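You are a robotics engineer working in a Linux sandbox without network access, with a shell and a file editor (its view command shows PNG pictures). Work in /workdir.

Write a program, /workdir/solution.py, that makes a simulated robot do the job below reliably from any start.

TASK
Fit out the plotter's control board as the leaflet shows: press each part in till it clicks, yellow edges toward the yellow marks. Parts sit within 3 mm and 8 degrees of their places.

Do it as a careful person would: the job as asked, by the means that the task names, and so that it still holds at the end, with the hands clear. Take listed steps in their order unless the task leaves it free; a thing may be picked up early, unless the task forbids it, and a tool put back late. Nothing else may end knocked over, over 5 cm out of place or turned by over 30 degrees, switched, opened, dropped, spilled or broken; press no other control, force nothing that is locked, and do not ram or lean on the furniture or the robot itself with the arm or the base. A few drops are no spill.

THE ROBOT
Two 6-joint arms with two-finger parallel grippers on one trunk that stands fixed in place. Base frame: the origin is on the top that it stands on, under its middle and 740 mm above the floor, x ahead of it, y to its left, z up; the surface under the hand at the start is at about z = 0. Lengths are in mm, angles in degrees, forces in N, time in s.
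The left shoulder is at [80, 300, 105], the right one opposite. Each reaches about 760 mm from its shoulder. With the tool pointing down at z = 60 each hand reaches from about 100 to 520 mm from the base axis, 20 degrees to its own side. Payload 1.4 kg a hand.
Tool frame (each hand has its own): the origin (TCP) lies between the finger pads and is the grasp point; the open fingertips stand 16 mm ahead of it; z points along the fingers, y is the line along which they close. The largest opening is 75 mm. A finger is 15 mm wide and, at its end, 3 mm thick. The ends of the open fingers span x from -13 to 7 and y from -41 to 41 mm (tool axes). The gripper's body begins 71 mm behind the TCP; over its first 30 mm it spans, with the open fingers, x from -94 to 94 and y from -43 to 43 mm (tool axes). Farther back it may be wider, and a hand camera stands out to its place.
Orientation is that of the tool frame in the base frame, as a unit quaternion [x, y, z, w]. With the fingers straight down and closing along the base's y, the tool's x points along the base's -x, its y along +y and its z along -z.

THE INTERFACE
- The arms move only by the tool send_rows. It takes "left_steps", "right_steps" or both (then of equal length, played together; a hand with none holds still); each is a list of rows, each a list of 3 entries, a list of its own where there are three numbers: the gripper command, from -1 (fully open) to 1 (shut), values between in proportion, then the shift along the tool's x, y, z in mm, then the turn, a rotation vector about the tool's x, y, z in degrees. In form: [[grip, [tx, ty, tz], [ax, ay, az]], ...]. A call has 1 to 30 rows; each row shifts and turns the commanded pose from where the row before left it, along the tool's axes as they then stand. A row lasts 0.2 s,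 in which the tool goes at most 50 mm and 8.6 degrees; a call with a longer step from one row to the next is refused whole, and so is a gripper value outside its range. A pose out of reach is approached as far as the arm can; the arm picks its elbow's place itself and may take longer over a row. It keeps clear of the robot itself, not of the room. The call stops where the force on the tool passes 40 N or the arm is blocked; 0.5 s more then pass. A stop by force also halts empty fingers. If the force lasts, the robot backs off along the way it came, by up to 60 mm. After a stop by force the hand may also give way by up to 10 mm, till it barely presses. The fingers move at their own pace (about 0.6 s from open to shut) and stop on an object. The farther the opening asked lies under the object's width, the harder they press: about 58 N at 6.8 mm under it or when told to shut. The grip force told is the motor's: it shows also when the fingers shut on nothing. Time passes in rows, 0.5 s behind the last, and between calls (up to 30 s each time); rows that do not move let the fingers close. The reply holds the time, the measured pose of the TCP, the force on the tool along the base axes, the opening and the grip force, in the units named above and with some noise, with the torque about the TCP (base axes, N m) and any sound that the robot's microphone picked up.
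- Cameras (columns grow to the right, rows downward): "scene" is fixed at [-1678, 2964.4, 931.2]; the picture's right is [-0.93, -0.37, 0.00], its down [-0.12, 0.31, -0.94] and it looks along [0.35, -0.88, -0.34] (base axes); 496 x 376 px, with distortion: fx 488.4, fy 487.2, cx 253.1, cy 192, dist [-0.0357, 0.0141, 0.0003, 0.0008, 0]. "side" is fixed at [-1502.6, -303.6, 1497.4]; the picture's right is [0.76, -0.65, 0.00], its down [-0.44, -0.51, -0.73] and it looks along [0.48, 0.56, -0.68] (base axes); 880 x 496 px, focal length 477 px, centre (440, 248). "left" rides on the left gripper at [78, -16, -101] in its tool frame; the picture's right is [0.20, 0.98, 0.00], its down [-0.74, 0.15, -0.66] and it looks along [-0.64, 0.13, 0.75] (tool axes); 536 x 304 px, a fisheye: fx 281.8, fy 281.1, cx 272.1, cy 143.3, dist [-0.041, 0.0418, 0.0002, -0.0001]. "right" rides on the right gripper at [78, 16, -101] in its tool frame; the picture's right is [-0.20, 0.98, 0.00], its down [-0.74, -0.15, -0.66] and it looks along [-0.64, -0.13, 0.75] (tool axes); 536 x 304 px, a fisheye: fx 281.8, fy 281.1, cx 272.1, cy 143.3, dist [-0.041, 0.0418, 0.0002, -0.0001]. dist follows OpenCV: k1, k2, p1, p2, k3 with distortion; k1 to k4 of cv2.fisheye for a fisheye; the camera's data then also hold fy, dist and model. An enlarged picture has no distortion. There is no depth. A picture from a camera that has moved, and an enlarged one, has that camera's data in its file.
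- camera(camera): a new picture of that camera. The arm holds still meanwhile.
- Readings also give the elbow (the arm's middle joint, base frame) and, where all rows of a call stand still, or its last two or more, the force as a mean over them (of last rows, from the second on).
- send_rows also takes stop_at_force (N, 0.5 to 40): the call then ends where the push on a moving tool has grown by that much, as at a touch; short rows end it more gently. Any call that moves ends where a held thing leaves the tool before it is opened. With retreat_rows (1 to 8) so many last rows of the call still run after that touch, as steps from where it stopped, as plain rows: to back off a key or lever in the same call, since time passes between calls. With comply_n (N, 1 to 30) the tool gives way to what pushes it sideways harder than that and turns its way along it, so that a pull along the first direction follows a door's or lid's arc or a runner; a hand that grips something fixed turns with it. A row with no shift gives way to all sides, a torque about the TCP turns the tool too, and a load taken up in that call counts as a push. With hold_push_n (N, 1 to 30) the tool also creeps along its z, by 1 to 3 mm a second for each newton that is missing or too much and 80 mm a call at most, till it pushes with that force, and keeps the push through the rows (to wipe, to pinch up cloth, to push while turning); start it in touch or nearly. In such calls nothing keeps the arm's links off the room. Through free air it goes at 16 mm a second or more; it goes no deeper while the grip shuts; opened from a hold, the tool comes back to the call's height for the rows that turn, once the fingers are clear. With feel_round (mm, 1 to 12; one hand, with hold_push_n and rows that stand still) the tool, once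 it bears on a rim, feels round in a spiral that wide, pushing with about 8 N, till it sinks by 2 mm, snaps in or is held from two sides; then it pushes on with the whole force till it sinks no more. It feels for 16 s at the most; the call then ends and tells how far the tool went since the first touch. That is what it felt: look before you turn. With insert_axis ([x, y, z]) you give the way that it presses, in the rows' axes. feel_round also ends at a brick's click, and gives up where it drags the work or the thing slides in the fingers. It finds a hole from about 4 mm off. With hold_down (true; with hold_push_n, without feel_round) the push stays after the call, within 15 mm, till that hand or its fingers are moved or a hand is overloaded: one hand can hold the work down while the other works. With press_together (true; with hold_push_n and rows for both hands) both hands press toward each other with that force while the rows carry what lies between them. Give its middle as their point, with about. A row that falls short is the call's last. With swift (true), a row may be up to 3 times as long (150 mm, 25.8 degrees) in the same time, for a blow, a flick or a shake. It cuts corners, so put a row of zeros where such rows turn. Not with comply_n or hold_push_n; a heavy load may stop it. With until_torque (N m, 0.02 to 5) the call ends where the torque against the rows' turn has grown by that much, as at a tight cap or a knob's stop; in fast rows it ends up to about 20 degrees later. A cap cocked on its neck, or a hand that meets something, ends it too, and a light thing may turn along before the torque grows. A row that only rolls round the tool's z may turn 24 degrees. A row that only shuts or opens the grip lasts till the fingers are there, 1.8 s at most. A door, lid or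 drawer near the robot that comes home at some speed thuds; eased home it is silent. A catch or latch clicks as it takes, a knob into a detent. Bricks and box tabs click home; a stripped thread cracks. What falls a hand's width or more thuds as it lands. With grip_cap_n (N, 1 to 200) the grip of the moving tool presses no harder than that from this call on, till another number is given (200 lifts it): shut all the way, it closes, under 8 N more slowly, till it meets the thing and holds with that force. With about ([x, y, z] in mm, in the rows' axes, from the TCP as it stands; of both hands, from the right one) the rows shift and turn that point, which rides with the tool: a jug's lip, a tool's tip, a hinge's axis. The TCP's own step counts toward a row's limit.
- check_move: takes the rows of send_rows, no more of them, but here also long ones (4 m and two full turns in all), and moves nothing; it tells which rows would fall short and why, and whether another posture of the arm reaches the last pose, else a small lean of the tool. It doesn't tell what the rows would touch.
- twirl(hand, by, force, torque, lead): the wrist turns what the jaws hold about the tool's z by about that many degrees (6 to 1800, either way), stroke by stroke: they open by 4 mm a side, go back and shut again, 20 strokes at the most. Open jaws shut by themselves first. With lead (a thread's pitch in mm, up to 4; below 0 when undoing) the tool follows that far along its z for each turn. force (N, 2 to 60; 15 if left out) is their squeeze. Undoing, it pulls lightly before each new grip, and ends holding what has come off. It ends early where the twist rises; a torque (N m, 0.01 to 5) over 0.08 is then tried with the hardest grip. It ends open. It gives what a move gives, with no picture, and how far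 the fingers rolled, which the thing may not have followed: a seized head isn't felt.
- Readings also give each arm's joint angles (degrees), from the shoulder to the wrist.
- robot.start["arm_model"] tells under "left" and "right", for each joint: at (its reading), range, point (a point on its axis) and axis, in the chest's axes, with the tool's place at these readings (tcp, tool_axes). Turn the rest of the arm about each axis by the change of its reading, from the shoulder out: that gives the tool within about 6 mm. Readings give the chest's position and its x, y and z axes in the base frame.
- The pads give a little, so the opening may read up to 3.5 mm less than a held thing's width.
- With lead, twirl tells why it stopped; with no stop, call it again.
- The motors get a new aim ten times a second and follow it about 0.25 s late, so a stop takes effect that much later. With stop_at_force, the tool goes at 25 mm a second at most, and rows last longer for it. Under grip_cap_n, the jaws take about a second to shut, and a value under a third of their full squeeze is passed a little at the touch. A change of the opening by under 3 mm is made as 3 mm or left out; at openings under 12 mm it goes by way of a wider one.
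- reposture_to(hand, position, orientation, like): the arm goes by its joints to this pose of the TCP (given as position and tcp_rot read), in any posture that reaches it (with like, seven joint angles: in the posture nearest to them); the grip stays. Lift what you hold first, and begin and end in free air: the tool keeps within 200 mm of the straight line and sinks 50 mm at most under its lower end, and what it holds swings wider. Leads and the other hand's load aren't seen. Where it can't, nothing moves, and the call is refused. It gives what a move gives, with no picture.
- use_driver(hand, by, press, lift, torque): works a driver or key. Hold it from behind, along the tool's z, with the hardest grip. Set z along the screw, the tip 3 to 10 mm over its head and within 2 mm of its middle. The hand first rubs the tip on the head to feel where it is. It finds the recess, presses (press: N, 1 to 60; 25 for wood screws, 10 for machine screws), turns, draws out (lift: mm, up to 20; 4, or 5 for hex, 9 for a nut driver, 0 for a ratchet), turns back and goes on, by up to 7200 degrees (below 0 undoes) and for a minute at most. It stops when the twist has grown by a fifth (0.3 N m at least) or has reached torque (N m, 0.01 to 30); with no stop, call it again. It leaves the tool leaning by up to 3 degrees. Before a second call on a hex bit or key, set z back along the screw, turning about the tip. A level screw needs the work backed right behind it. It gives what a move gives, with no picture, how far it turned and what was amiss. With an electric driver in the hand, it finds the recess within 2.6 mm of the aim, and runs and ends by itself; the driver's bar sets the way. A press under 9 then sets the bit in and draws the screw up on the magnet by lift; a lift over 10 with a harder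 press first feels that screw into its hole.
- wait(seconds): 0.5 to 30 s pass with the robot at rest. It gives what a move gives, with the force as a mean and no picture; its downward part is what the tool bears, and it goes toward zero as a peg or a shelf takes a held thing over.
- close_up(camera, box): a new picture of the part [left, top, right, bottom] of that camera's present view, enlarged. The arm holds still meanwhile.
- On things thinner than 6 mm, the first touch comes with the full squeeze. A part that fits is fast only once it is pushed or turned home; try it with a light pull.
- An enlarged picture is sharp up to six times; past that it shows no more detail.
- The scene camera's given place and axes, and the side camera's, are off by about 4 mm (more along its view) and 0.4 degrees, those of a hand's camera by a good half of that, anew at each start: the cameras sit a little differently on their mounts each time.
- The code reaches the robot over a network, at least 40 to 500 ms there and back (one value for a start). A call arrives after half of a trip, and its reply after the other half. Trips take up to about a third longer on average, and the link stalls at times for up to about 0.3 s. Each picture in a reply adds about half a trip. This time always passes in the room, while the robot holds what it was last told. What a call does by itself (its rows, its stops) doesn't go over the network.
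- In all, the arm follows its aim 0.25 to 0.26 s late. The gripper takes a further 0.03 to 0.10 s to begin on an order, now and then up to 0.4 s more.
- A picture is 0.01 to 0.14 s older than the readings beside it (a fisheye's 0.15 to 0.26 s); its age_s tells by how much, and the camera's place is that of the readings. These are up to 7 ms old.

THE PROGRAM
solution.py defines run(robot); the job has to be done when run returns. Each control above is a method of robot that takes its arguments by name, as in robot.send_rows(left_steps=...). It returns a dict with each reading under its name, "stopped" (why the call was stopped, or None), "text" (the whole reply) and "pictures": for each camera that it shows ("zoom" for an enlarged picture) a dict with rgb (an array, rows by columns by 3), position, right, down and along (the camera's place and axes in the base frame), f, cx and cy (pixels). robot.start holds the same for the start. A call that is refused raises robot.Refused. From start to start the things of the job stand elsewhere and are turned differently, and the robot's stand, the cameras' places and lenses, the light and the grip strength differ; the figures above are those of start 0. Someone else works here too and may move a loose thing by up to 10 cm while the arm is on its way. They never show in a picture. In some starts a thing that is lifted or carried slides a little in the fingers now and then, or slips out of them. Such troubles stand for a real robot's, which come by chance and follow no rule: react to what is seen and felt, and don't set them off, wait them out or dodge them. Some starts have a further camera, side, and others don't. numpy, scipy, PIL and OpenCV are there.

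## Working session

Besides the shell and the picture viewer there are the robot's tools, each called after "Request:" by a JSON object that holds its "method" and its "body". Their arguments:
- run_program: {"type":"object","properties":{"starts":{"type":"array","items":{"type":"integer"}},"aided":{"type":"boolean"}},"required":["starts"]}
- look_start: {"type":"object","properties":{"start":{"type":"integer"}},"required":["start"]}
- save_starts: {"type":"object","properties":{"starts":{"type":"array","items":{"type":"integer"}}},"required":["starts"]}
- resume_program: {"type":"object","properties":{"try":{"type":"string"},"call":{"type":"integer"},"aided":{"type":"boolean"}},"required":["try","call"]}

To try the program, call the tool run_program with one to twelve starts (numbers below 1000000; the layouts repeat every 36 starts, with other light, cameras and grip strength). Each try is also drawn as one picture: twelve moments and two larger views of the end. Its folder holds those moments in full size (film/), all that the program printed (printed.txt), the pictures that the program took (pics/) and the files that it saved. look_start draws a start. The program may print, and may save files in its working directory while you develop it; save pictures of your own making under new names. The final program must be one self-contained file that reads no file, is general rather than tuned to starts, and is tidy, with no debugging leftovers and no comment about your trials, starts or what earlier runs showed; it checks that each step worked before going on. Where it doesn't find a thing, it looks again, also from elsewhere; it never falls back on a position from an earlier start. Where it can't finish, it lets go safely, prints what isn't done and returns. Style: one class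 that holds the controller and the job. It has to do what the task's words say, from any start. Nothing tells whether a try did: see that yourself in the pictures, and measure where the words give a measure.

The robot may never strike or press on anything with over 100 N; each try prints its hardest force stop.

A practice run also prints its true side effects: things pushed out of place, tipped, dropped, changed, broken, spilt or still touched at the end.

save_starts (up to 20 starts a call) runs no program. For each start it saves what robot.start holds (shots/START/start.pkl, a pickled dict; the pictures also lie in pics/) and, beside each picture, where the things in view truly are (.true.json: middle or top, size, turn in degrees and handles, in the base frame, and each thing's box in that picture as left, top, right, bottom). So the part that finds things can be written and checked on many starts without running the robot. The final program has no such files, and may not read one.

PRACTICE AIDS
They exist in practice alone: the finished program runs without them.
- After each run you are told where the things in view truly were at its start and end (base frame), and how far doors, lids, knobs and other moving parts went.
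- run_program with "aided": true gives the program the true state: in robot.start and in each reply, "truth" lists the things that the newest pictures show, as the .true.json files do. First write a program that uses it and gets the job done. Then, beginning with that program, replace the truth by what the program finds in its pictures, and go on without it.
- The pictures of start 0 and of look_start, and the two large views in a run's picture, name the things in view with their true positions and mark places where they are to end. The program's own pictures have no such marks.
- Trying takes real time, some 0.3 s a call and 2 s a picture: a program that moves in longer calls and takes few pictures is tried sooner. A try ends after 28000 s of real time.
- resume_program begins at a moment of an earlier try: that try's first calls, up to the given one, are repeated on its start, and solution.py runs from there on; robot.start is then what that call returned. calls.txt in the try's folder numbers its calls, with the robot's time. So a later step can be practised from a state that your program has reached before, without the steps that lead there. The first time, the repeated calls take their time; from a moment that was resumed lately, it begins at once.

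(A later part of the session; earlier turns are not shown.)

```bash
cd /workdir && wc -l src/*.py dev/*.py && ls runs | tail -5
```

```text
   255 src/a_geom.py
   100 src/b_shape.py
     6 src/build.py
    37 src/c_view.py
   195 src/d_seeing.py
   153 src/e_things.py
   189 src/g_search.py
    96 src/h_grasp.py
    85 src/i_jam.py
   200 src/m_arm.py
   120 src/n_look.py
   189 src/o_survey.py
   186 src/p_parts.py
   127 src/q_fit.py
     2 src/z_run.py
    13 dev/adopt.py
    11 dev/an1.py
    37 dev/an2.py
    27 dev/an3.py
    16 dev/an4.py
    14 dev/an5.py
    12 dev/an6.py
    49 dev/bundle.py
    14 dev/byname.py
    25 dev/calib.py
    12 dev/colfit.py
    26 dev/colours.py
    45 dev/dv.py
    61 dev/ex.py
    54 dev/exp_insert.py
    29 dev/exp_stuck.py
    19 dev/fitb3.py
    54 dev/fitboard.py
    13 dev/fitboard2.py
    24 dev/fitparts.py
   127 dev/harness.py
    49 dev/kin.py
    13 dev/label.py
  1967 dev/main.py
    16 dev/mv.py
    31 dev/parts0.py
    35 dev/parts1.py
    19 dev/rect.py
     8 dev/run_full.py
     6 dev/run_survey.py
    56 dev/search0.py
    10 dev/show.py
    19 dev/stiff.py
    31 dev/survey_sel.py
    10 dev/sv.py
    20 dev/t1.py
    14 dev/t10.py
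    15 dev/t11.py
    18 dev/t12.py
     9 dev/t2.py
    48 dev/t3.py
    17 dev/t4.py
    10 dev/t5.py
     8 dev/t6.py
    17 dev/t7.py
     5 dev/t8.py
    21 dev/t9.py
    18 dev/tj.py
   137 dev/vis0.py
  5249 total
034_start1
034_start10
034_start14
034_start2
034_start3
```

```bash
cd /workdir && cat src/a_geom.py src/b_shape.py src/c_view.py
```

```text
"""Fits the loose parts into the plotter's control board with two arms and their hand cameras.

Lengths are in mm and angles in degrees. Poses are 4 x 4 matrices.
"""
import heapq
import itertools
from collections import Counter
from contextlib import suppress
from functools import lru_cache, partial
from types import SimpleNamespace as Record

import cv2
import numpy as np
from scipy.optimize import least_squares
from scipy.spatial import ConvexHull
from scipy.spatial.transform import Rotation

# ---------------------------------------------------------------- poses

X, Y, Z = np.eye(3)


def norm(v):
    return np.linalg.norm(v, axis=-1)


def unit(v):
    return v / (norm(v)[..., None] + 1e-12)


def pose(rotation=np.eye(3), position=(0, 0, 0)):
    rotation, position = np.asarray(rotation, float), np.asarray(position, float)
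    T = np.zeros(np.broadcast_shapes(rotation.shape[:-2], position.shape[:-1]) + (4, 4))
    T[..., :3, :3], T[..., :3, 3], T[..., 3, 3] = rotation, position, 1
    return T


def shift(*position):
    return pose(position=position[0] if len(position) == 1 else position)


def turn(axis, angle):
    """Rotation about coordinate axis 0, 1 or 2."""
    a = np.radians(angle)
    i, j = (axis + 1) % 3, (axis + 2) % 3
    T = np.zeros(np.shape(a) + (4, 4))
    T[..., axis, axis] = T[..., 3, 3] = 1
    T[..., i, i] = T[..., j, j] = np.cos(a)
    T[..., j, i], T[..., i, j] = np.sin(a), -np.sin(a)
    return T


def spin(vector):
    return pose(Rotation.from_rotvec(vector, degrees=True).as_matrix())


def twist(T):
    return Rotation.from_matrix(T[..., :3, :3]).as_rotvec(degrees=True)


def inv(T):
    R = np.swapaxes(T[..., :3, :3], -1, -2)
    return pose(R, -(R @ T[..., :3, 3:])[..., 0])


def carry(T, points):
    """Points of a frame, seen from the frame that it stands in."""
    if np.ndim(points) == 1:
        return T[..., :3, :3] @ points + T[..., :3, 3]
    return points @ np.swapaxes(T[..., :3, :3], -1, -2) + T[..., None, :3, 3]


def nudge(T, step, about):
    """T shifted by step[:3] and turned by step[3:] about one of its own points."""
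    centre = carry(T, about)
    return shift(centre + step[:3]) @ spin(step[3:]) @ shift(-centre) @ T


def difference(T, U, about=np.zeros(3)):
    """The step that nudges U to T."""
    return np.concatenate([carry(T, about) - carry(U, about), twist(T @ inv(U))], -1)


def facing(direction):
    """A rotation whose z axis lies along direction."""
    z = unit(np.asarray(direction, float))
    x = unit(np.cross(Y if abs(z[1]) < .99 else X, z))
    return pose(np.array([x, np.cross(z, x), z]).T)


def directions(count):
    k = np.arange(count) + .5
    z, a = 1 - 2 * k / count, k * np.pi * (3 - 5 ** .5)
    return np.c_[np.sqrt(1 - z * z) * np.cos(a), np.sqrt(1 - z * z) * np.sin(a), z]


def grid(*axes):
    return np.stack(np.meshgrid(*axes, indexing='ij'), -1).reshape(-1, len(axes))


# ---------------------------------------------------------------- convex solids

FACES = 12


def solid(corners):
    """The outward planes of the convex hull of some corners."""
    planes = np.unique(ConvexHull(corners).equations.round(5), axis=0)
    return np.resize(planes, (FACES, 4))


def cuboid(low, high):
    return np.resize(np.r_[np.c_[np.eye(3), -np.array(high)], np.c_[-np.eye(3), low]], (FACES, 4))


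def placed(T, solids):
    return solids @ inv(T)


def gap(points, solids):
    """Distance of each point from the nearest solid; never too large, and negative inside."""
    flat = np.reshape(points, (-1, 3)).astype('f4')
    nearest = np.full(len(flat), 999, 'f4')
    for planes in np.asarray(solids, 'f4'):
        np.minimum(nearest, (planes[:, :3] @ flat.T + planes[:, 3:]).max(0), out=nearest)
    return nearest.reshape(np.shape(points)[:-1])


def hidden(eye, points, solids, margin=0.):
    """Which points have a solid between them and the eye."""
    behind = np.zeros(len(points), bool)
    for planes in solids:
        start, rate = planes[:, :3] @ eye + planes[:, 3] - margin, planes[:, :3] @ (points - eye).T + 1e-9
        t = -start[:, None] / rate
        enter, leave = np.where(rate < 0, t, 0).max(0), np.where(rate > 0, t, 1).min(0)
        behind |= np.maximum(enter, 0) < np.minimum(leave, 1)
    return behind


# ---------------------------------------------------------------- the robot

SIDE = {'left': 1, 'right': -1}
OTHER = {'left': 'right', 'right': 'left'}
LOW = np.array([-148., -88, 2, -88, 2, -118])
HIGH = np.array([173., 118, 175, 88, 178, 118])
FLANGE = pose([[0, 0, 1], [0, 1, 0], [-1, 0, 0]], (166.3, 0, -44))
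OPEN = 75.
TIP = 15.6


def arm_model(hand, errors=np.zeros(14)):
    """An arm with given errors: its joints' offsets, the give of three joints under load, and its base's shift and tilt."""
    return Record(hand=hand, side=SIDE[hand], errors=errors,
                  base=shift(errors[9:12] + (60, 300 * SIDE[hand], 105)) @ spin([*errors[12:], 0]))


def misreading(arm, joints):
    """How far the joints truly stand from their readings."""
    lean, fore, pitch = np.moveaxis(np.radians(np.cumsum(joints[..., 1:4], -1) - (0, 107, 90)), -1, 0)
    loads = np.cumsum([1.3 * np.cos(pitch), 4.3 * np.cos(fore), 7.1 * np.sin(lean)], 0)[::-1]
    return arm.errors[:6] + np.moveaxis(loads, 0, -1) * arm.errors[6:9] @ np.eye(6)[1:4]


def links(arm, joints):
    """Frames of the upper arm, forearm, wrist and tool."""
    s, q = arm.side, np.moveaxis(joints + misreading(arm, joints), -1, 0)
    upper = arm.base @ turn(2, -s * q[0]) @ shift(20, 0, 0) @ turn(1, q[1])
    fore = upper @ shift(0, 0, 264) @ turn(1, q[2] - 90)
    wrist = fore @ shift(245, 0, 60) @ turn(1, q[3])
    tool = wrist @ shift(74, 0, 0) @ turn(2, s * (q[4] - 90)) @ turn(0, -s * q[5]) @ FLANGE
    return upper, fore, wrist, tool


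def forward(arm, joints):
    return links(arm, joints)[3]


def backward(arm, T):
    """Joint readings for tool poses; NaN where the arm is too short."""
    s, flange = arm.side, inv(arm.base) @ T @ inv(FLANGE)
    x, y, z = np.moveaxis(flange[..., :3, 3], -1, 0)
    heading = np.degrees(np.arctan2(y, x))
    M = turn(2, -heading) @ flange
    yaw = np.degrees(np.arcsin(np.clip(M[..., 1, 0], -1, 1)))
    pitch = np.arctan2(-M[..., 2, 0], M[..., 0, 0])
    pitch += 2 * np.pi * (pitch < -1.75)
    roll = np.degrees(np.arctan2(-M[..., 1, 2], M[..., 1, 1]))
    r, z = np.hypot(x, y) - 20 - 74 * np.cos(pitch), z + 74 * np.sin(pitch)
    cosine = (264 ** 2 + r * r + z * z - 245 ** 2 - 60 ** 2) / (2 * 264 * np.hypot(r, z))
    lean = np.arctan2(r, z) - np.arccos(np.where(np.abs(cosine) > 1, np.nan, cosine))
    fore = np.arctan2(264 * np.cos(lean) - z, r - 264 * np.sin(lean)) + np.arctan2(60, 245)
    lean, fore, pitch = np.degrees([lean, fore, pitch])
    true = np.stack([-s * heading, lean, fore - lean + 90, pitch - fore, 90 + s * yaw, -s * roll], -1)
    return true - misreading(arm, true - misreading(arm, true - arm.errors[:6]))


def slack(arm, joints):
    """How far the joints are from their limits; negative out of reach."""
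    error = misreading(arm, joints)
    return np.nan_to_num(np.minimum(joints + np.minimum(error, 0) - LOW, HIGH - joints - np.maximum(error, 0)).min(-1), nan=-99)


def jacobian(arm, joints):
    """Shift and turn of the fingertips for one degree of each joint."""
    return difference(forward(arm, joints + .01 * np.eye(6)), forward(arm, joints), 10 * Z).T / .01


def paced(arm, start, goal, speed):
    """Rows along a straight line of joint angles, none longer than speed."""
    tools = forward(arm, np.linspace(start, goal, 21))
    steps = inv(tools[:-1]) @ tools[1:]
    count = int(20 * max(norm(steps[:, :3, 3]).max() / speed, norm(twist(steps)).max() / 8)) + 1
    return np.linspace(start, goal, count + 1)[1:]


FINGER = [(15.6, -5, 2.9), (-12, -27.5, 7.8), (-31, -52, 15.8), (-56, -96, 27), (-66, -96, 27)]


def finger_corners(width, sections):
    """Corners of a finger between sections given as z, rear x and thickness."""
    return np.array([(x, width / 2 + y, z) for z, rear, thick in sections for x in (6.8, rear) for y in (0, thick)])


@lru_cache(None)
def gripper_solids(hand, width):
    fingers = [solid(finger_corners(width, FINGER[k:k + 2]) * (1, s, 1)) for k in range(4) for s in (1, -1)]
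    y = -18 * SIDE[hand]
    body = [cuboid((-96, -43, -92), (13, 43, -64)), cuboid((-96, -31, -170), (-13, 31, -92)),
            cuboid((-13, y - 12, -132), (80, y + 12, -110)), cuboid((72, y - 20, -138), (112, y + 20, -96))]
    return np.array(fingers + body)


@lru_cache(None)
def finger_points(width):
    """Points on both fingers, closest together at their ends."""
    z = np.r_[TIP:4:-2, 4:-16:-4, -16:-67:-10]
    rear, thick = (np.interp(-z, [-f[0] for f in FINGER], [f[k] for f in FINGER]) for k in (1, 2))
    points = np.array([(x, width / 2 + y, z[i]) for i in range(len(z))
                       for x in np.linspace(6.8, rear[i], 6) for y in (0, thick[i])])
    return np.r_[points, points * (1, -1, 1)]


@lru_cache(None)
def body_points(hand):
    y = -18 * SIDE[hand]
    return np.r_[grid(np.linspace(-96, 13, 5), (-43, 0, 43), (-64, -92)), grid((-96, -13), (-31, 31), (-115, -150)),
                 grid((20, 50), (y,), (-120,)), grid((72, 112), (y - 20, y + 20), (-96, -138))]


def arm_points(arm, joints):
    """Points along the middle of the arm's links."""
    upper, fore, wrist, tool = links(arm, joints)
    along = np.linspace(0, 1, 6)[:, None]
    return np.concatenate([carry(upper, along * (0, 0, 264)), carry(fore, along * (205, 0, 0) + (40, 0, 60)),
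                           carry(wrist, along[::5] * (74, 0, 0)), carry(tool, np.array([(-44., 0, -125)]))], -2)
# ---------------------------------------------------------------- shapes made of blocks

# Looks of each material after white balance on the bench top: how common it is, the mean of
# (log brightness, red minus blue, green excess) and the six entries of the spread's Cholesky factor.
LOOKS = {
#LOOKS
}
MATERIALS = [*LOOKS, 'metal', 'pins', 'none']
M = Record(**{name: index for index, name in enumerate(MATERIALS)})


def span(middle, size):
    return middle - size / 2, middle + size / 2


def block(material, x, y, z, bevel=0., axis=-1):
    """A box, or a cylinder along the given axis; an extent is two ends or a centred size."""
    return MATERIALS.index(material), [span(0, e) if np.isscalar(e) else e for e in (x, y, z)], bevel, axis


CREASE, FLAT, CURVED = range(3)


def block_edges(low, high, bevel, axis, step):
    """Samples of a block's edges: point, tangent, the two faces' normals, rounding and sort."""
    middle, half, axes = (low + high) / 2, (high - low) / 2 - bevel, np.eye(3)
    flat = half.min() + bevel < .03

    def spaced(length):
        count = int(max(length, 0) / step + .5)
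        return (np.arange(count) + .5) / max(count, 1) * 2 - 1

    if axis >= 0:
        along, u, v, radius = axes[axis], axes[axis - 1], axes[axis - 2], half[axis - 1]
        for a in np.pi * spaced(2 * np.pi * radius):
            out = np.cos(a) * u + np.sin(a) * v
            for s in (1,) if flat else (1, -1):
                yield middle + radius * out + s * half * along, np.cross(along, out), s * along, out, bevel, int(flat)
        for a, s in itertools.product(spaced(2 * half[axis]), (1, -1)):
            yield middle + a * half * along, s * along, u, v, radius + bevel, CURVED
        return
    for k, s, t in itertools.product(range(3), (1, -1), (1, -1)):
        if not (flat and (s if half[k - 1] < half[k - 2] else t) < 0):
            u, v = s * axes[k - 1], t * axes[k - 2]
            for a in spaced(2 * half[k] - .6):
                yield middle + half * (u + v) + a * (half[k] - .3) * axes[k], axes[k], u, v, bevel, int(flat)


def make_shape(blocks, step):
    material, extent, bevel, axis = map(np.array, zip(*blocks))
    low, high = extent[..., 0].astype(float), extent[..., 1].astype(float)
    samples = [(*edge, k) for k in range(len(blocks)) if material[k] != M.pins
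               for edge in block_edges(low[k], high[k], bevel[k], axis[k], step)]
    edges = Record(**dict(zip(('point', 'tangent', 'u', 'v', 'rounding', 'sort', 'block'), map(np.array, zip(*samples)))))
    bulky = (high - low).min(1) > .6
    centre = (low.min(0) + high.max(0)) / 2
    return Record(material=np.append(material, M.none), low=low, high=high, axis=axis, edges=edges, centre=centre,
                  radius=norm(high.max(0) - centre), solids=np.array([*map(cuboid, low[bulky], high[bulky])]),
                  corners=np.concatenate([grid(*e) for e in extent[bulky]]))


def cast(shape, eye, rays, skip=None):
    """For each ray: how far along it the shape is met, which block (-1 for none) and which face."""
    rays = np.where(np.abs(rays) < 1e-6, 1e-6, rays).astype('f4')
    low, high = (shape.low - eye).astype('f4'), (shape.high - eye).astype('f4')
    a, b = low.T[:, None] / rays.T[..., None], high.T[:, None] / rays.T[..., None]
    enter, leave = np.minimum(a, b), np.maximum(a, b)
    for k in np.nonzero(shape.axis >= 0)[0]:
        across = [shape.axis[k] - 1, shape.axis[k] - 2]
        (x, y), (dx, dy), radius = (low + high)[k, across] / 2, rays[:, across].T, (high - low)[k, across[0]] / 2
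        square = dx * dx + dy * dy
        middle, depth = (dx * x + dy * y) / square, radius ** 2 / square - ((dx * y - dy * x) / square) ** 2
        depth = np.sign(depth) * np.sqrt(np.abs(depth))
        enter[across, :, k], leave[across, :, k] = middle - depth, middle + depth
    near, each = enter.max(0), np.arange(len(rays))
    near[(near > leave.min(0)) | (near < 0)] = np.inf
    if skip is not None:
        near[each, skip] = np.inf
    first = near.argmin(1)
    return near[each, first], np.where(np.isfinite(near[each, first]), first, -1), enter[:, each, first].argmax(0)


def outline(shape, eye, wanted=None):
    """The edge samples that show from an eye in the shape's frame, with the materials on both sides."""
    e = shape.edges
    toward = unit(eye - e.point)
    a, b = (e.u * toward).sum(1) > 0, (e.v * toward).sum(1) > 0
    out = np.cross(e.tangent, toward)
    shows = (a | b | (e.sort != CREASE)) & (norm(out) > .15)
    out = unit(out) * np.where(e.sort == CURVED, 1, np.sign((out * (e.u + e.v)).sum(1)))[:, None]
    point = e.point + e.rounding[:, None] * np.where((a & b & (e.sort == CREASE))[:, None], (e.u + e.v) * .5 ** .5, out)
    i = np.nonzero(shows if wanted is None else shows & wanted(point))[0]
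    i = i[cast(shape, eye, point[i] - eye, e.block[i])[0] > 1 - .25 / norm(point[i] - eye)]
    beyond = .35 + .42 * (e.rounding * (e.sort != CURVED))[i, None]
    _, inner, inner_face = cast(shape, eye, point[i] - eye - .35 * out[i])
    _, outer, outer_face = cast(shape, eye, point[i] - eye + beyond * out[i])
    inner, outer = shape.material[inner], shape.material[outer]
    keep = ((inner != outer) | (inner_face != outer_face)) & (inner != M.pins) & (outer != M.pins)
    i = i[keep]
    return Record(index=i, point=point[i], tangent=e.tangent[i], out=out[i], inner=inner[keep], outer=outer[keep])
# ---------------------------------------------------------------- pictures

WIDTH, HEIGHT = 536, 304


def camera_pose(picture):
    axes = np.array([picture['right'], picture['down'], picture['along']]).T
    return pose(Rotation.from_matrix(axes).as_matrix(), picture['position'])


def lens_of(picture):
    return Record(focal=np.array([picture['f'], picture.get('fy', picture['f'])]), bend=picture.get('dist'),
                  centre=np.array([picture['cx'], picture['cy']]) - .5, size=np.array(picture['rgb'].shape[1::-1]))


def pixels(lens, points):
    """Where points given in the camera's frame fall in the picture."""
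    if lens.bend is None:
        return lens.focal * points[..., :2] / np.maximum(points[..., 2:], 1) + lens.centre
    out = norm(points[..., :2]) + 1e-9
    angle = np.arctan2(out, points[..., 2])
    bent = angle * (1 + angle ** 2 * np.polyval(lens.bend[::-1], angle ** 2))
    return lens.focal * (bent / out)[..., None] * points[..., :2] + lens.centre


def project(view, points):
    return pixels(view.lens, carry(inv(view.eye), points))


def within(lens, uv, border=0):
    return ((uv >= border) & (uv <= lens.size - 1 - border)).all(-1)


def sample(image, uv):
    """The picture's values at pixels given as rows by columns by 2."""
    uv = uv.astype('f4')
    return cv2.remap(image, uv[..., 0], uv[..., 1], cv2.INTER_LINEAR, borderMode=cv2.BORDER_REPLICATE)
```

```bash
cd /workdir && cat src/d_seeing.py src/e_things.py
```

```text
# ---------------------------------------------------------------- colours and edges

BENCH = np.array([100., 132, 156])


def bench_colour(pictures):
    """The usual colour of the blue bench top in some pictures of one camera."""
    rgb = np.concatenate([picture[::3, ::3].reshape(-1, 3) for picture in pictures]).astype(float)
    red, green, blue = rgb.T
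    return np.median(rgb[(blue > 1.25 * red) & (green > 1.1 * red) & (blue > green) & (green > 70)], 0)


def tones(rgb):
    red, green, blue = np.moveaxis(rgb + 8, -1, 0)
    total = red + green + blue
    return np.stack([np.log(total / 3), (red - blue) / total, (2 * green - red - blue) / total], -1)


@lru_cache(None)
def colour_table():
    """For each colour and material, how far the colour speaks for that material (-1 to 1)."""
    tone = tones(grid(*[(np.arange(64) + .5) ** 2 / 64 ** 2 * 290] * 3))
    density = []
    for look in LOOKS.values():
        spread = np.zeros((3, 3))
        spread[np.tril_indices(3)] = look[4:]
        distance = (((tone - look[1:4]) @ np.linalg.inv(spread).T) ** 2).sum(1)
        density.append((1 + distance / 12) ** -7.5 / np.diag(spread).prod())
    density, common = np.array(density, 'f4').T, np.array([look[0] for look in LOOKS.values()], 'f4')
    others = (density @ common)[:, None] - density * common + .5
    return np.c_[(density - others) / (density + others), np.zeros((len(tone), 3), 'f4')].T.copy()


def evidence(view, material, blur=0.):
    """A map of how far each pixel speaks for a material."""
    if 'colour' not in view.cache:
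        level = np.minimum(np.sqrt(cv2.GaussianBlur(view.rgb * view.gain.astype('f4'), (0, 0), .7) / 290) * 64, 63).astype(int)
        view.cache['colour'] = level @ (4096, 64, 1)
    if (material, blur) not in view.cache:
        sharp = colour_table()[material][view.cache['colour']]
        view.cache[material, blur] = cv2.GaussianBlur(sharp, (0, 0), blur) if blur else sharp
    return view.cache[material, blur]


def contrast(view, blur):
    """The picture in channels whose steps count alike as edges."""
    if blur not in view.cache:
        mix = np.float32([[.4, .5, .1], [1.4, -1.4, 0], [.7, .7, -1.4]])
        view.cache[blur] = cv2.GaussianBlur(np.sqrt(view.rgb.astype('f4') + 6) @ mix.T, (0, 0), blur)
    return view.cache[blur]


def shows(view, points, border=3, margin=.7):
    """Which points lie in the picture with nothing of the robot or other known things before them."""
    local = carry(inv(view.eye), points)
    seen = (local[:, 2] > 20) & within(view.lens, pixels(view.lens, local), border)
    seen[seen] = ~hidden(view.eye[:3, 3], points[seen], view.blockers, margin)
    return seen


def find_edges(view, points, tangents, reach):
    """For points on expected edges: the offset in pixels to the nearest clear edge, its weight,
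    and how the offset changes as the point moves."""
    uv = project(view, points)
    along = unit(project(view, points + .1 * tangents) - uv)
    normal, step = along[:, ::-1] * (-1, 1), max(.7, reach / 8)
    offsets = np.arange(-14, 15) * step
    line, image = uv[:, None] + offsets[:, None] * normal[:, None], contrast(view, 1. if step < 1.5 else 2.)
    profile = sum(sample(image, line + s * (2 * step + 1) * along[:, None]) for s in (-1, 0, 1)) / 3
    slope = norm(profile[:, 2:] - profile[:, :-2]) / (2 * step) ** .5
    before, here, after = slope[:, :-2], slope[:, 1:-1], slope[:, 2:]
    offsets = offsets[2:-2] + step * np.clip((after - before) / (4 * here - 2 * after - 2 * before + 1e-6), -.5, .5)
    strength = ((here >= before) & (here > after)) * here ** 2 / (here ** 2 + .35 ** 2)
    best = np.arange(len(uv)), (strength * np.exp(-.5 * (offsets / reach) ** 2)).argmax(1)
    rate = ((project(view, points[:, None] + .1 * np.eye(3)) - uv[:, None]) * normal[:, None]).sum(2) / .1
    return offsets[best], strength[best], rate


def seen_outline(shape, T, view):
    if hasattr(shape, 'lines'):
        return shape.lines
    return outline(shape, carry(inv(T), view.eye[:3, 3]), lambda points: shows(view, carry(T, points)))


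def belief(T, shift_error, turn_error):
    """A pose with the inverse covariance of its error, as a nudge about the shape's centre."""
    return Record(T=T, weight=np.diag(np.r_[np.ones(3) * shift_error, np.ones(3) * turn_error] ** -2.), fit=0., count=0)


def loosened(known, shift_error, turn_error):
    spread = np.linalg.inv(known.weight) + np.linalg.inv(belief(known.T, shift_error, turn_error).weight)
    return Record(**{**vars(known), 'weight': np.linalg.inv(spread)})


def refine(shape, views, prior, start=None, reaches=(16, 10, 6, 4, 3, 2)):
    """Fits a shape's pose to the edges in some views. The result's fit is the share of edges that were found."""
    T = prior.T if start is None else start
    for reach in reaches:
        rows = []
        for view in views:
            lines = seen_outline(shape, T, view)
            if len(lines.index) > 5:
                points = carry(T, lines.point)
                offset, strength, rate = find_edges(view, points, lines.tangent @ T[:3, :3].T, reach)
                turning = np.radians(np.cross(points - carry(T, shape.centre), rate))
                rows.append(np.c_[offset, strength, np.where(lines.inner == lines.outer, .4, 1), rate, turning])
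        if not rows:
            return Record(T=T, weight=prior.weight, fit=0., count=0)
        rows = np.concatenate(rows)
        (offset, strength, trust), J = rows[:, :3].T, rows[:, 3:]
        drift, step = difference(prior.T, T, shape.centre), np.zeros(6)
        for _ in range(5):
            w = strength * trust / (1 + ((offset - J @ step) / (.4 * reach)) ** 2) ** 2 / reach ** 2
            weight = (J.T * w) @ J + prior.weight
            step = np.linalg.solve(weight, (J.T * w) @ offset + prior.weight @ drift)
        T = nudge(T, step, shape.centre)
    fit = np.average(strength * np.exp(-.5 * ((offset - J @ step) / 1.5) ** 2), weights=trust)
    return Record(T=T, weight=weight, fit=float(fit), count=len(offset))


def edge_field(view, blur):
    """The edges at each pixel, as the cosine and sine of twice the angle across them."""
    if 'edges' not in view.cache:
        dx, dy = (cv2.Sobel(contrast(view, 1.), -1, *order) / 8 for order in ((1, 0), (0, 1)))
        view.cache['edges'] = np.dstack([dx * dx - dy * dy, 2 * dx * dy]).reshape(*dx.shape[:2], 2, 3).sum(3)
        view.cache['edges'] /= (dx * dx + dy * dy).sum(2, keepdims=True) + .04
    return cv2.GaussianBlur(view.cache['edges'], (0, 0), blur)


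def hunt(shape, view, prior, size=1500, keep=3):
    """Like refine, for a pose that may be so far off that the nearest edges are the wrong ones."""
    lines, random = seen_outline(shape, prior.T, view), np.random.default_rng(0)
    if len(lines.index) < 20:
        return refine(shape, [view], prior)
    pick = random.permutation(len(lines.index))[:220]
    points, tangents = carry(prior.T, lines.point[pick]), lines.tangent[pick] @ prior.T[:3, :3].T
    uv = project(view, points)
    rate = np.stack([project(view, carry(nudge(prior.T, .1 * step, shape.centre), lines.point[pick])) - uv for step in np.eye(6)]) / .1
    along = unit(project(view, points + .1 * tangents) - uv)
    trust = np.where(lines.inner == lines.outer, .4, 1)[pick]
    wanted = np.c_[along[:, 1] ** 2 - along[:, 0] ** 2, -2 * along.prod(1)] * (trust / trust.sum())[:, None]
    across = (rate * along[:, ::-1] * (-1, 1)).sum(2)
    metric = across @ across.T / len(pick)
    steps = random.normal(size=(2 * size, 6)) @ np.linalg.cholesky(np.linalg.inv(prior.weight)).T
    for blur in (6, 5, 4, 3, 2.2, 1.5):
        field = sample(edge_field(view, blur), uv.astype('f4') + np.tensordot(steps.astype('f4'), rate.astype('f4'), 1))
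        score = field.reshape(len(steps), -1) @ wanted.ravel() - .004 * (steps @ prior.weight * steps).sum(1)
        best = []
        for step in steps[np.argsort(-score)[:200]]:
            if len(best) < 10 and all((step - other) @ metric @ (step - other) > 20 for other in best):
                best.append(step)
        noise = random.normal(size=(size, 6)) @ np.linalg.cholesky(np.linalg.inv(8 * metric / blur ** 2 + prior.weight)).T
        steps = np.r_[best, np.array(best)[(len(best) * random.random(size) ** 1.5).astype(int)] + noise]
    return max((refine(shape, [view], prior, nudge(prior.T, step, shape.centre), (5, 3, 2, 2)) for step in best[:keep]),
               key=lambda found: found.fit)


def merged(shape, known, found, view):
    """Weighs a pose fitted in one view, whose distance is its weakest side, against what was known."""
    sight = np.r_[carry(found.T, shape.centre) - view.eye[:3, 3], 0, 0, 0]
    spread = np.linalg.inv(found.weight) + .01 ** 2 * np.outer(sight, sight) + np.diag(np.repeat([.15, .6], 3) ** 2)
    weight = np.linalg.inv(spread) + known.weight
    step = np.linalg.solve(weight, known.weight @ difference(known.T, found.T, shape.centre))
    return nudge(found.T, step, shape.centre), weight


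def swarm(points, materials, signs, views, T, spreads, random, about=np.zeros(3), size=1500, rounds=7):
    """Searches round T for the pose at which tinted points fall on their colours."""
    mean, spread, best = np.zeros(6), np.diag(np.square(spreads)), None
    for _ in range(rounds):
        steps = mean + random.normal(size=(size, 6)) @ np.linalg.cholesky(spread + 1e-6 * np.eye(6)).T
        poses = pose(position=carry(T, about) + steps[:, :3]) @ spin(steps[:, 3:]) @ pose(T[:3, :3]) @ shift(-about)
        score = np.zeros(size)
        for view in views:
            uv = pixels(view.lens, carry(inv(view.eye) @ poses, points).astype('f4'))
            seen = in_sight(view, uv)
            for material in np.unique(materials):
                pick = materials == material
                score += (sample(evidence(view, material, 1.5), uv[:, pick]) * seen[:, pick]) @ signs[pick]
        elite = steps[np.argsort(-score)[:size // 30]]
        if best is None or score.max() > best[0]:
            best = score.max(), poses[score.argmax()]
        mean, spread = elite[:10].mean(0), 1.2 * np.cov(elite.T)
    return best[1], best[0] / np.abs(signs).sum()


def in_sight(view, uv):
    """1 at the pixels that lie in the picture and are not filled by the hand's own fingers, else 0."""
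    if 'clear' not in view.cache:
        view.cache['clear'] = np.pad(np.ones(view.lens.size[::-1] - 2, 'f4'), 1)
        for a, s in itertools.product(range(len(FINGER) - 1), (1, -1)):
            corners = finger_corners(view.width, FINGER[a:a + 2]) * (1, s, 1)
            hull = cv2.convexHull(project(view, carry(view.tool, corners)).clip(-5000, 5000).astype('i4'))
            cv2.fillConvexPoly(view.cache['clear'], hull, 0)
    return sample(view.cache['clear'], uv)
# ---------------------------------------------------------------- the things of the job

BOARD_TOP = 18.
SOCKET_TOP = 9.3
KINDS = {  # main colour and its patch's radius, height of the shoulder on the socket, the socket's colour, size and slots
    'controller': ('blue', 8, 6.2, 'black', (41, 20.6), [(0, s * 7.62, 37.1, 1.56) for s in (1, -1)]),
    'display': ('grey', 9, 6.2, 'black', (23.2, 30.3), [(0, s * 12.5, 19.3, 1.56) for s in (1, -1)]),
    'stepper': ('red', 5, 6.2, 'black', (18, 23.15), [(s * 6.35, 0, 1.56, 19.2) for s in (1, -1)]),
    'fuse': ('purple', 5, 6.4, 'black', (18.6, 5.1), [(s * 4.6, 0, 5.7, 1.3) for s in (1, -1)]),
    'relay': ('grey', 7, 7, 'black', (10.4, 18.1), [(0, s * 6.5, 6.5, 1.3) for s in (1, -1)]),
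    'motor plug': ('green', 6, 7.9, 'green', (24.3, 11.2), [(0, 0, 20.4, 7.2)]),
    'power plug': ('orange', 5, 7.9, 'orange', (14.9, 11.2), [(0, 0, 10.8, 7.2)]),
    'knob': ('black', 6, 0, 'metal', (14, 14), [])}
KINDS = {kind: Record(**dict(zip(('colour', 'blob', 'shoulder', 'socket', 'size', 'slots'), row))) for kind, row in KINDS.items()}
UNMARKED = ('fuse', 'knob')

# The leaflet's steps: which part goes where on the board.
STEPS = [('controller', -66, -42), ('display', 12, -42), ('stepper', -80, 6), ('stepper', -35, 6), ('stepper', 10, 6),
         ('fuse', 50, 6), ('relay', 90, 6), ('motor plug', -80, 52), ('motor plug', -35, 52), ('motor plug', 10, 52),
         ('power plug', 66, 52), ('knob', 80, -42)]
NESTS = [[('stepper', -60, 30), ('controller', 35, 30), ('fuse', -60, -30), ('stepper', -10, -30), ('stepper', 40, -30)],
         [('display', -52, 30), ('relay', 10, 30), ('motor plug', 60, 30), ('motor plug', -60, -30),
          ('power plug', -5, -30), ('motor plug', 50, -30)]]


def pin_rows(kind):
    """A module's two headers and their pins."""
    blocks = []
    for x, y, width, depth in KINDS[kind].slots:
        blocks += [block('black', span(x, width + 1), span(y, depth + 1), (6.2, 8.5), .2),
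                   block('pins', span(x, width - .85), span(y, depth - .85), (0, 6.2))]
    return blocks


def plug(colour, width, ways):
    blocks = [block(colour, width, 12.7, (7.9, 23.7), .6), block(colour, width - 2.35, 6.5, (0, 8.5), .3),
              block('yellow', width - 1.65, (-6.75, -2.7), (19.6, 23.8), .2)]
    for x in (np.arange(ways) - (ways - 1) / 2) * 5:
        blocks += [block('black', span(x, 3.2), (-.05, 3.95), (23.7, 23.72)),
                   block('metal', span(x, 3.4), (-6.65, -6.35), span(14.55, 3.4), 0, 1)]
    return blocks


@lru_cache(None)
def part_shape(kind):
    """A part's frame has its origin under its middle, z up and the yellow edge toward -y."""
    return make_shape({
        'controller': [block('blue', 43.2, 18, (8.5, 10.1), .15), block('metal', (-5.95, 13.85), 11.5, (10.1, 17.7), .4),
                       block('metal', (-21.75, -14.5), 7.35, (10.1, 13.2), .7),
                       block('yellow', 26, (-9.55, -6.2), (9.7, 12), .3), *pin_rows('controller')],
        'display': [block('white', 38, 29, (8.5, 9.8), .15), block('white', 35.65, 19.85, (9.8, 16.5), .4),
                    block('black', 30.95, 15.05, (16.5, 16.52)), block('yellow', 24, (-14.85, -10.05), (9.7, 11.9), .3),
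                    *pin_rows('display')],
        'stepper': [block('red', 15.25, 20.3, (8.5, 10.25), .15), block('metal', 10.6, (-4.5, 7.7), (13.8, 25.3)),
                    block('red', 10.6, (-4.5, 7.7), (10.25, 13.8)), block('yellow', 9, (-10.15, -5.7), (10.2, 15.05), .3),
                    *pin_rows('stepper')],
        'fuse': [block('purple', 18.4, 3.9, (6.4, 17.5), .3), block('purple', 18.7, 5.3, (17.5, 19.2), .3),
                 *(block('metal', span(x, 5.4), .7, (0, 6.4)) for x in (4.6, -4.6))],
        'relay': [block('grey', 15.65, 22.15, (7, 32), .7), block('yellow', 15, (-11.25, -6.2), (25.8, 32.2), .2),
                  *(block('metal', 6, span(y, .8), (0, 7)) for y in (6.5, -6.5))],
        'motor plug': plug('green', 22, 4),
        'power plug': plug('orange', 12.4, 2),
        'knob': [block('black', 19, 19, (0, 17.5), .4, 2)]}[kind], .8)


def socket(kind, x, y, material, wall, top):
    (width, depth), slots = KINDS[kind].size, KINDS[kind].slots
    return [block(material, span(x, width + 2 * wall), span(y, depth + 2 * wall), (0, top)),
            *(block('metal', span(x + a, w), span(y + b, d), span(top, .02)) for a, b, w, d in slots)]


@lru_cache(None)
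def board_shape():
    """The board's frame has y away from the yellow marks and z = 0 on its top."""
    blocks = [block('pcb', 225, 150, (-1.6, 0)), block('metal', 250, 170, (-16.6, -13.4), .8),
              block('metal', 293.8, 23.6, (-16.6, -14.7), .3)]
    for kind, x, y in STEPS:
        blocks += socket(kind, x, y, KINDS[kind].socket, 0, 7.7 if kind == 'knob' else SOCKET_TOP)
        if kind == 'knob':
            blocks.append(block('metal', span(x, 5.8), span(y, 5.8), (7.7, 18.9), 0, 2))
        if kind not in UNMARKED:
            width, depth = KINDS[kind].size
            blocks.append(block('yellow', span(x, width + .4), span(y - depth / 2 - 3.4, 5.3), (0, .01)))
    for s, x in ((1, 100.1), (-1, -103)):
        blocks += [block('black', span(x, 6.9), span(36, 6.9), (0, 9), 0, 2),
                   block('metal', span(s * 137.2, 7.9), 7.9, (-14.7, -11.3), .4, 2),
                   *(block('metal', span(s * 106.1, 4.4), span(y, 4.4), (-13.4, 2.05), 0, 2) for y in (69.1, -69.1))]
    return make_shape(blocks, 2.)


@lru_cache(None)
def holder_shape(number):
    nests = [part for kind, x, y in NESTS[number] for part in socket(kind, x, y, 'pink', 2.5, 15.3)]
    return make_shape([block('pink', 176, 120, (0, 5), .5), *nests], 2.)


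def seats_of(kind, x, y):
    """The poses in the board's frame that a fitted part may have."""
    return shift(x, y, SOCKET_TOP - KINDS[kind].shoulder) @ turn(2, np.arange(0, 360, {'knob': 15, 'fuse': 180}.get(kind, 360)))


@lru_cache(None)
def resting_poses(kind):
    """The poses in which a part lies steadily on a level top."""
    if kind == 'knob':
        return np.eye(4)[None]
    shape = part_shape(kind)
    planes = np.unique(ConvexHull(shape.corners).equations.round(4), axis=0)
    heights = -planes @ np.r_[shape.centre, 1]
    feet = shape.centre + heights[:, None] * planes[:, :3]
    margins = [min(-(foot @ other[:3] + other[3]) / norm(np.cross(other[:3], plane[:3])) for other in planes
                   if abs(other[:3] @ plane[:3]) < .999) for foot, plane in zip(feet, planes)]
    return np.array([shift(0, 0, height) @ inv(facing(-plane[:3])) @ shift(-shape.centre)
                     for plane, height, margin in zip(planes, heights, margins) if margin > .3 * height])


def top_tints(shape, main):
    """Points for a search by colour: on a flat thing's top, round it, and on its coloured blocks."""
    low, high = shape.low[0], shape.high[0]
    xs, ys, z = np.linspace(low[0] + 4, high[0] - 4, 9), np.linspace(low[1] + 4, high[1] - 4, 7), high[2:]
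    inside = grid(xs, ys, z)
    inside = inside[shape.material[cast(shape, 5000 * Z, inside - 5000 * Z)[1]] == main]
    ring = np.r_[grid(xs, (low[1] - 6, high[1] + 6), z), grid((low[0] - 6, high[0] + 6), ys, z)]
    marked = np.isin(shape.material[:-1], (M.yellow, M.black, M.orange))
    marks = np.c_[(shape.low + shape.high)[marked, :2] / 2, shape.high[marked, 2]]
    return (np.r_[inside, ring, marks], np.r_[[main] * (len(inside) + len(ring)), shape.material[:-1][marked]],
            np.repeat([1, -1, 1.5], [len(inside), len(ring), len(marks)]))


def finger_outline(width, camera):
    """The edges of both open fingertips that stand out for the hand's own camera."""
    ends = np.array([((6.6, 3.37, 12.8), (6.6, 7.77, -12)), ((6.6, 7.77, -12), (6.6, 13.5, -25.7)),
                     ((6.6, 0, 14.8), (6.6, 1, 14.8)), ((6.6, 1.5, 15.56), (6.6, 2.2, 15.56)),
                     ((6.6, 0, 14.8), (-4.9, 0, 14.8)), ((-4.9, 0, 14.8), (-26.2, 0, -11.2))])
    a, b = np.repeat(ends + (0, width / 2, 0), 8, 0).swapaxes(0, 1)
    point, tangent = a + (b - a) * np.tile(np.linspace(.15, .85, 8), len(ends))[:, None], unit(b - a)
    index = np.arange(2 * len(point))
    return Record(centre=camera, lines=Record(index=index, point=np.r_[point, point * (1, -1, 1)],
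                                              tangent=np.r_[tangent, tangent * (1, -1, 1)], inner=index, outer=index + 1))


@lru_cache(None)
def leaflet_shape():
    """The leaflet's frame has its origin at the middle of its foot, and y up the sheet."""
    return make_shape([block('white', 420, (0, 297), (-1, 0))], 6.)


def leaflet_tints():
    xs, ys = np.linspace(-200, 200, 17), np.linspace(10, 287, 12)
    margin, inside = np.r_[grid(xs, (6, 291), (0,)), grid((-204, 204), ys, (0,))], grid(xs[::2], ys[::2], (0,))
    foot, ring = grid(xs, (-3,), (9, 25)), np.r_[grid(xs, (307,), (0,)), grid((-219, 219), ys, (0,))]
    counts = [len(points) for points in (margin, inside, foot, ring)]
    return np.r_[margin, inside, foot, ring], np.repeat([M.white, M.table, M.table, M.white], counts), np.repeat([1, -.5, 1, -1], counts)
```

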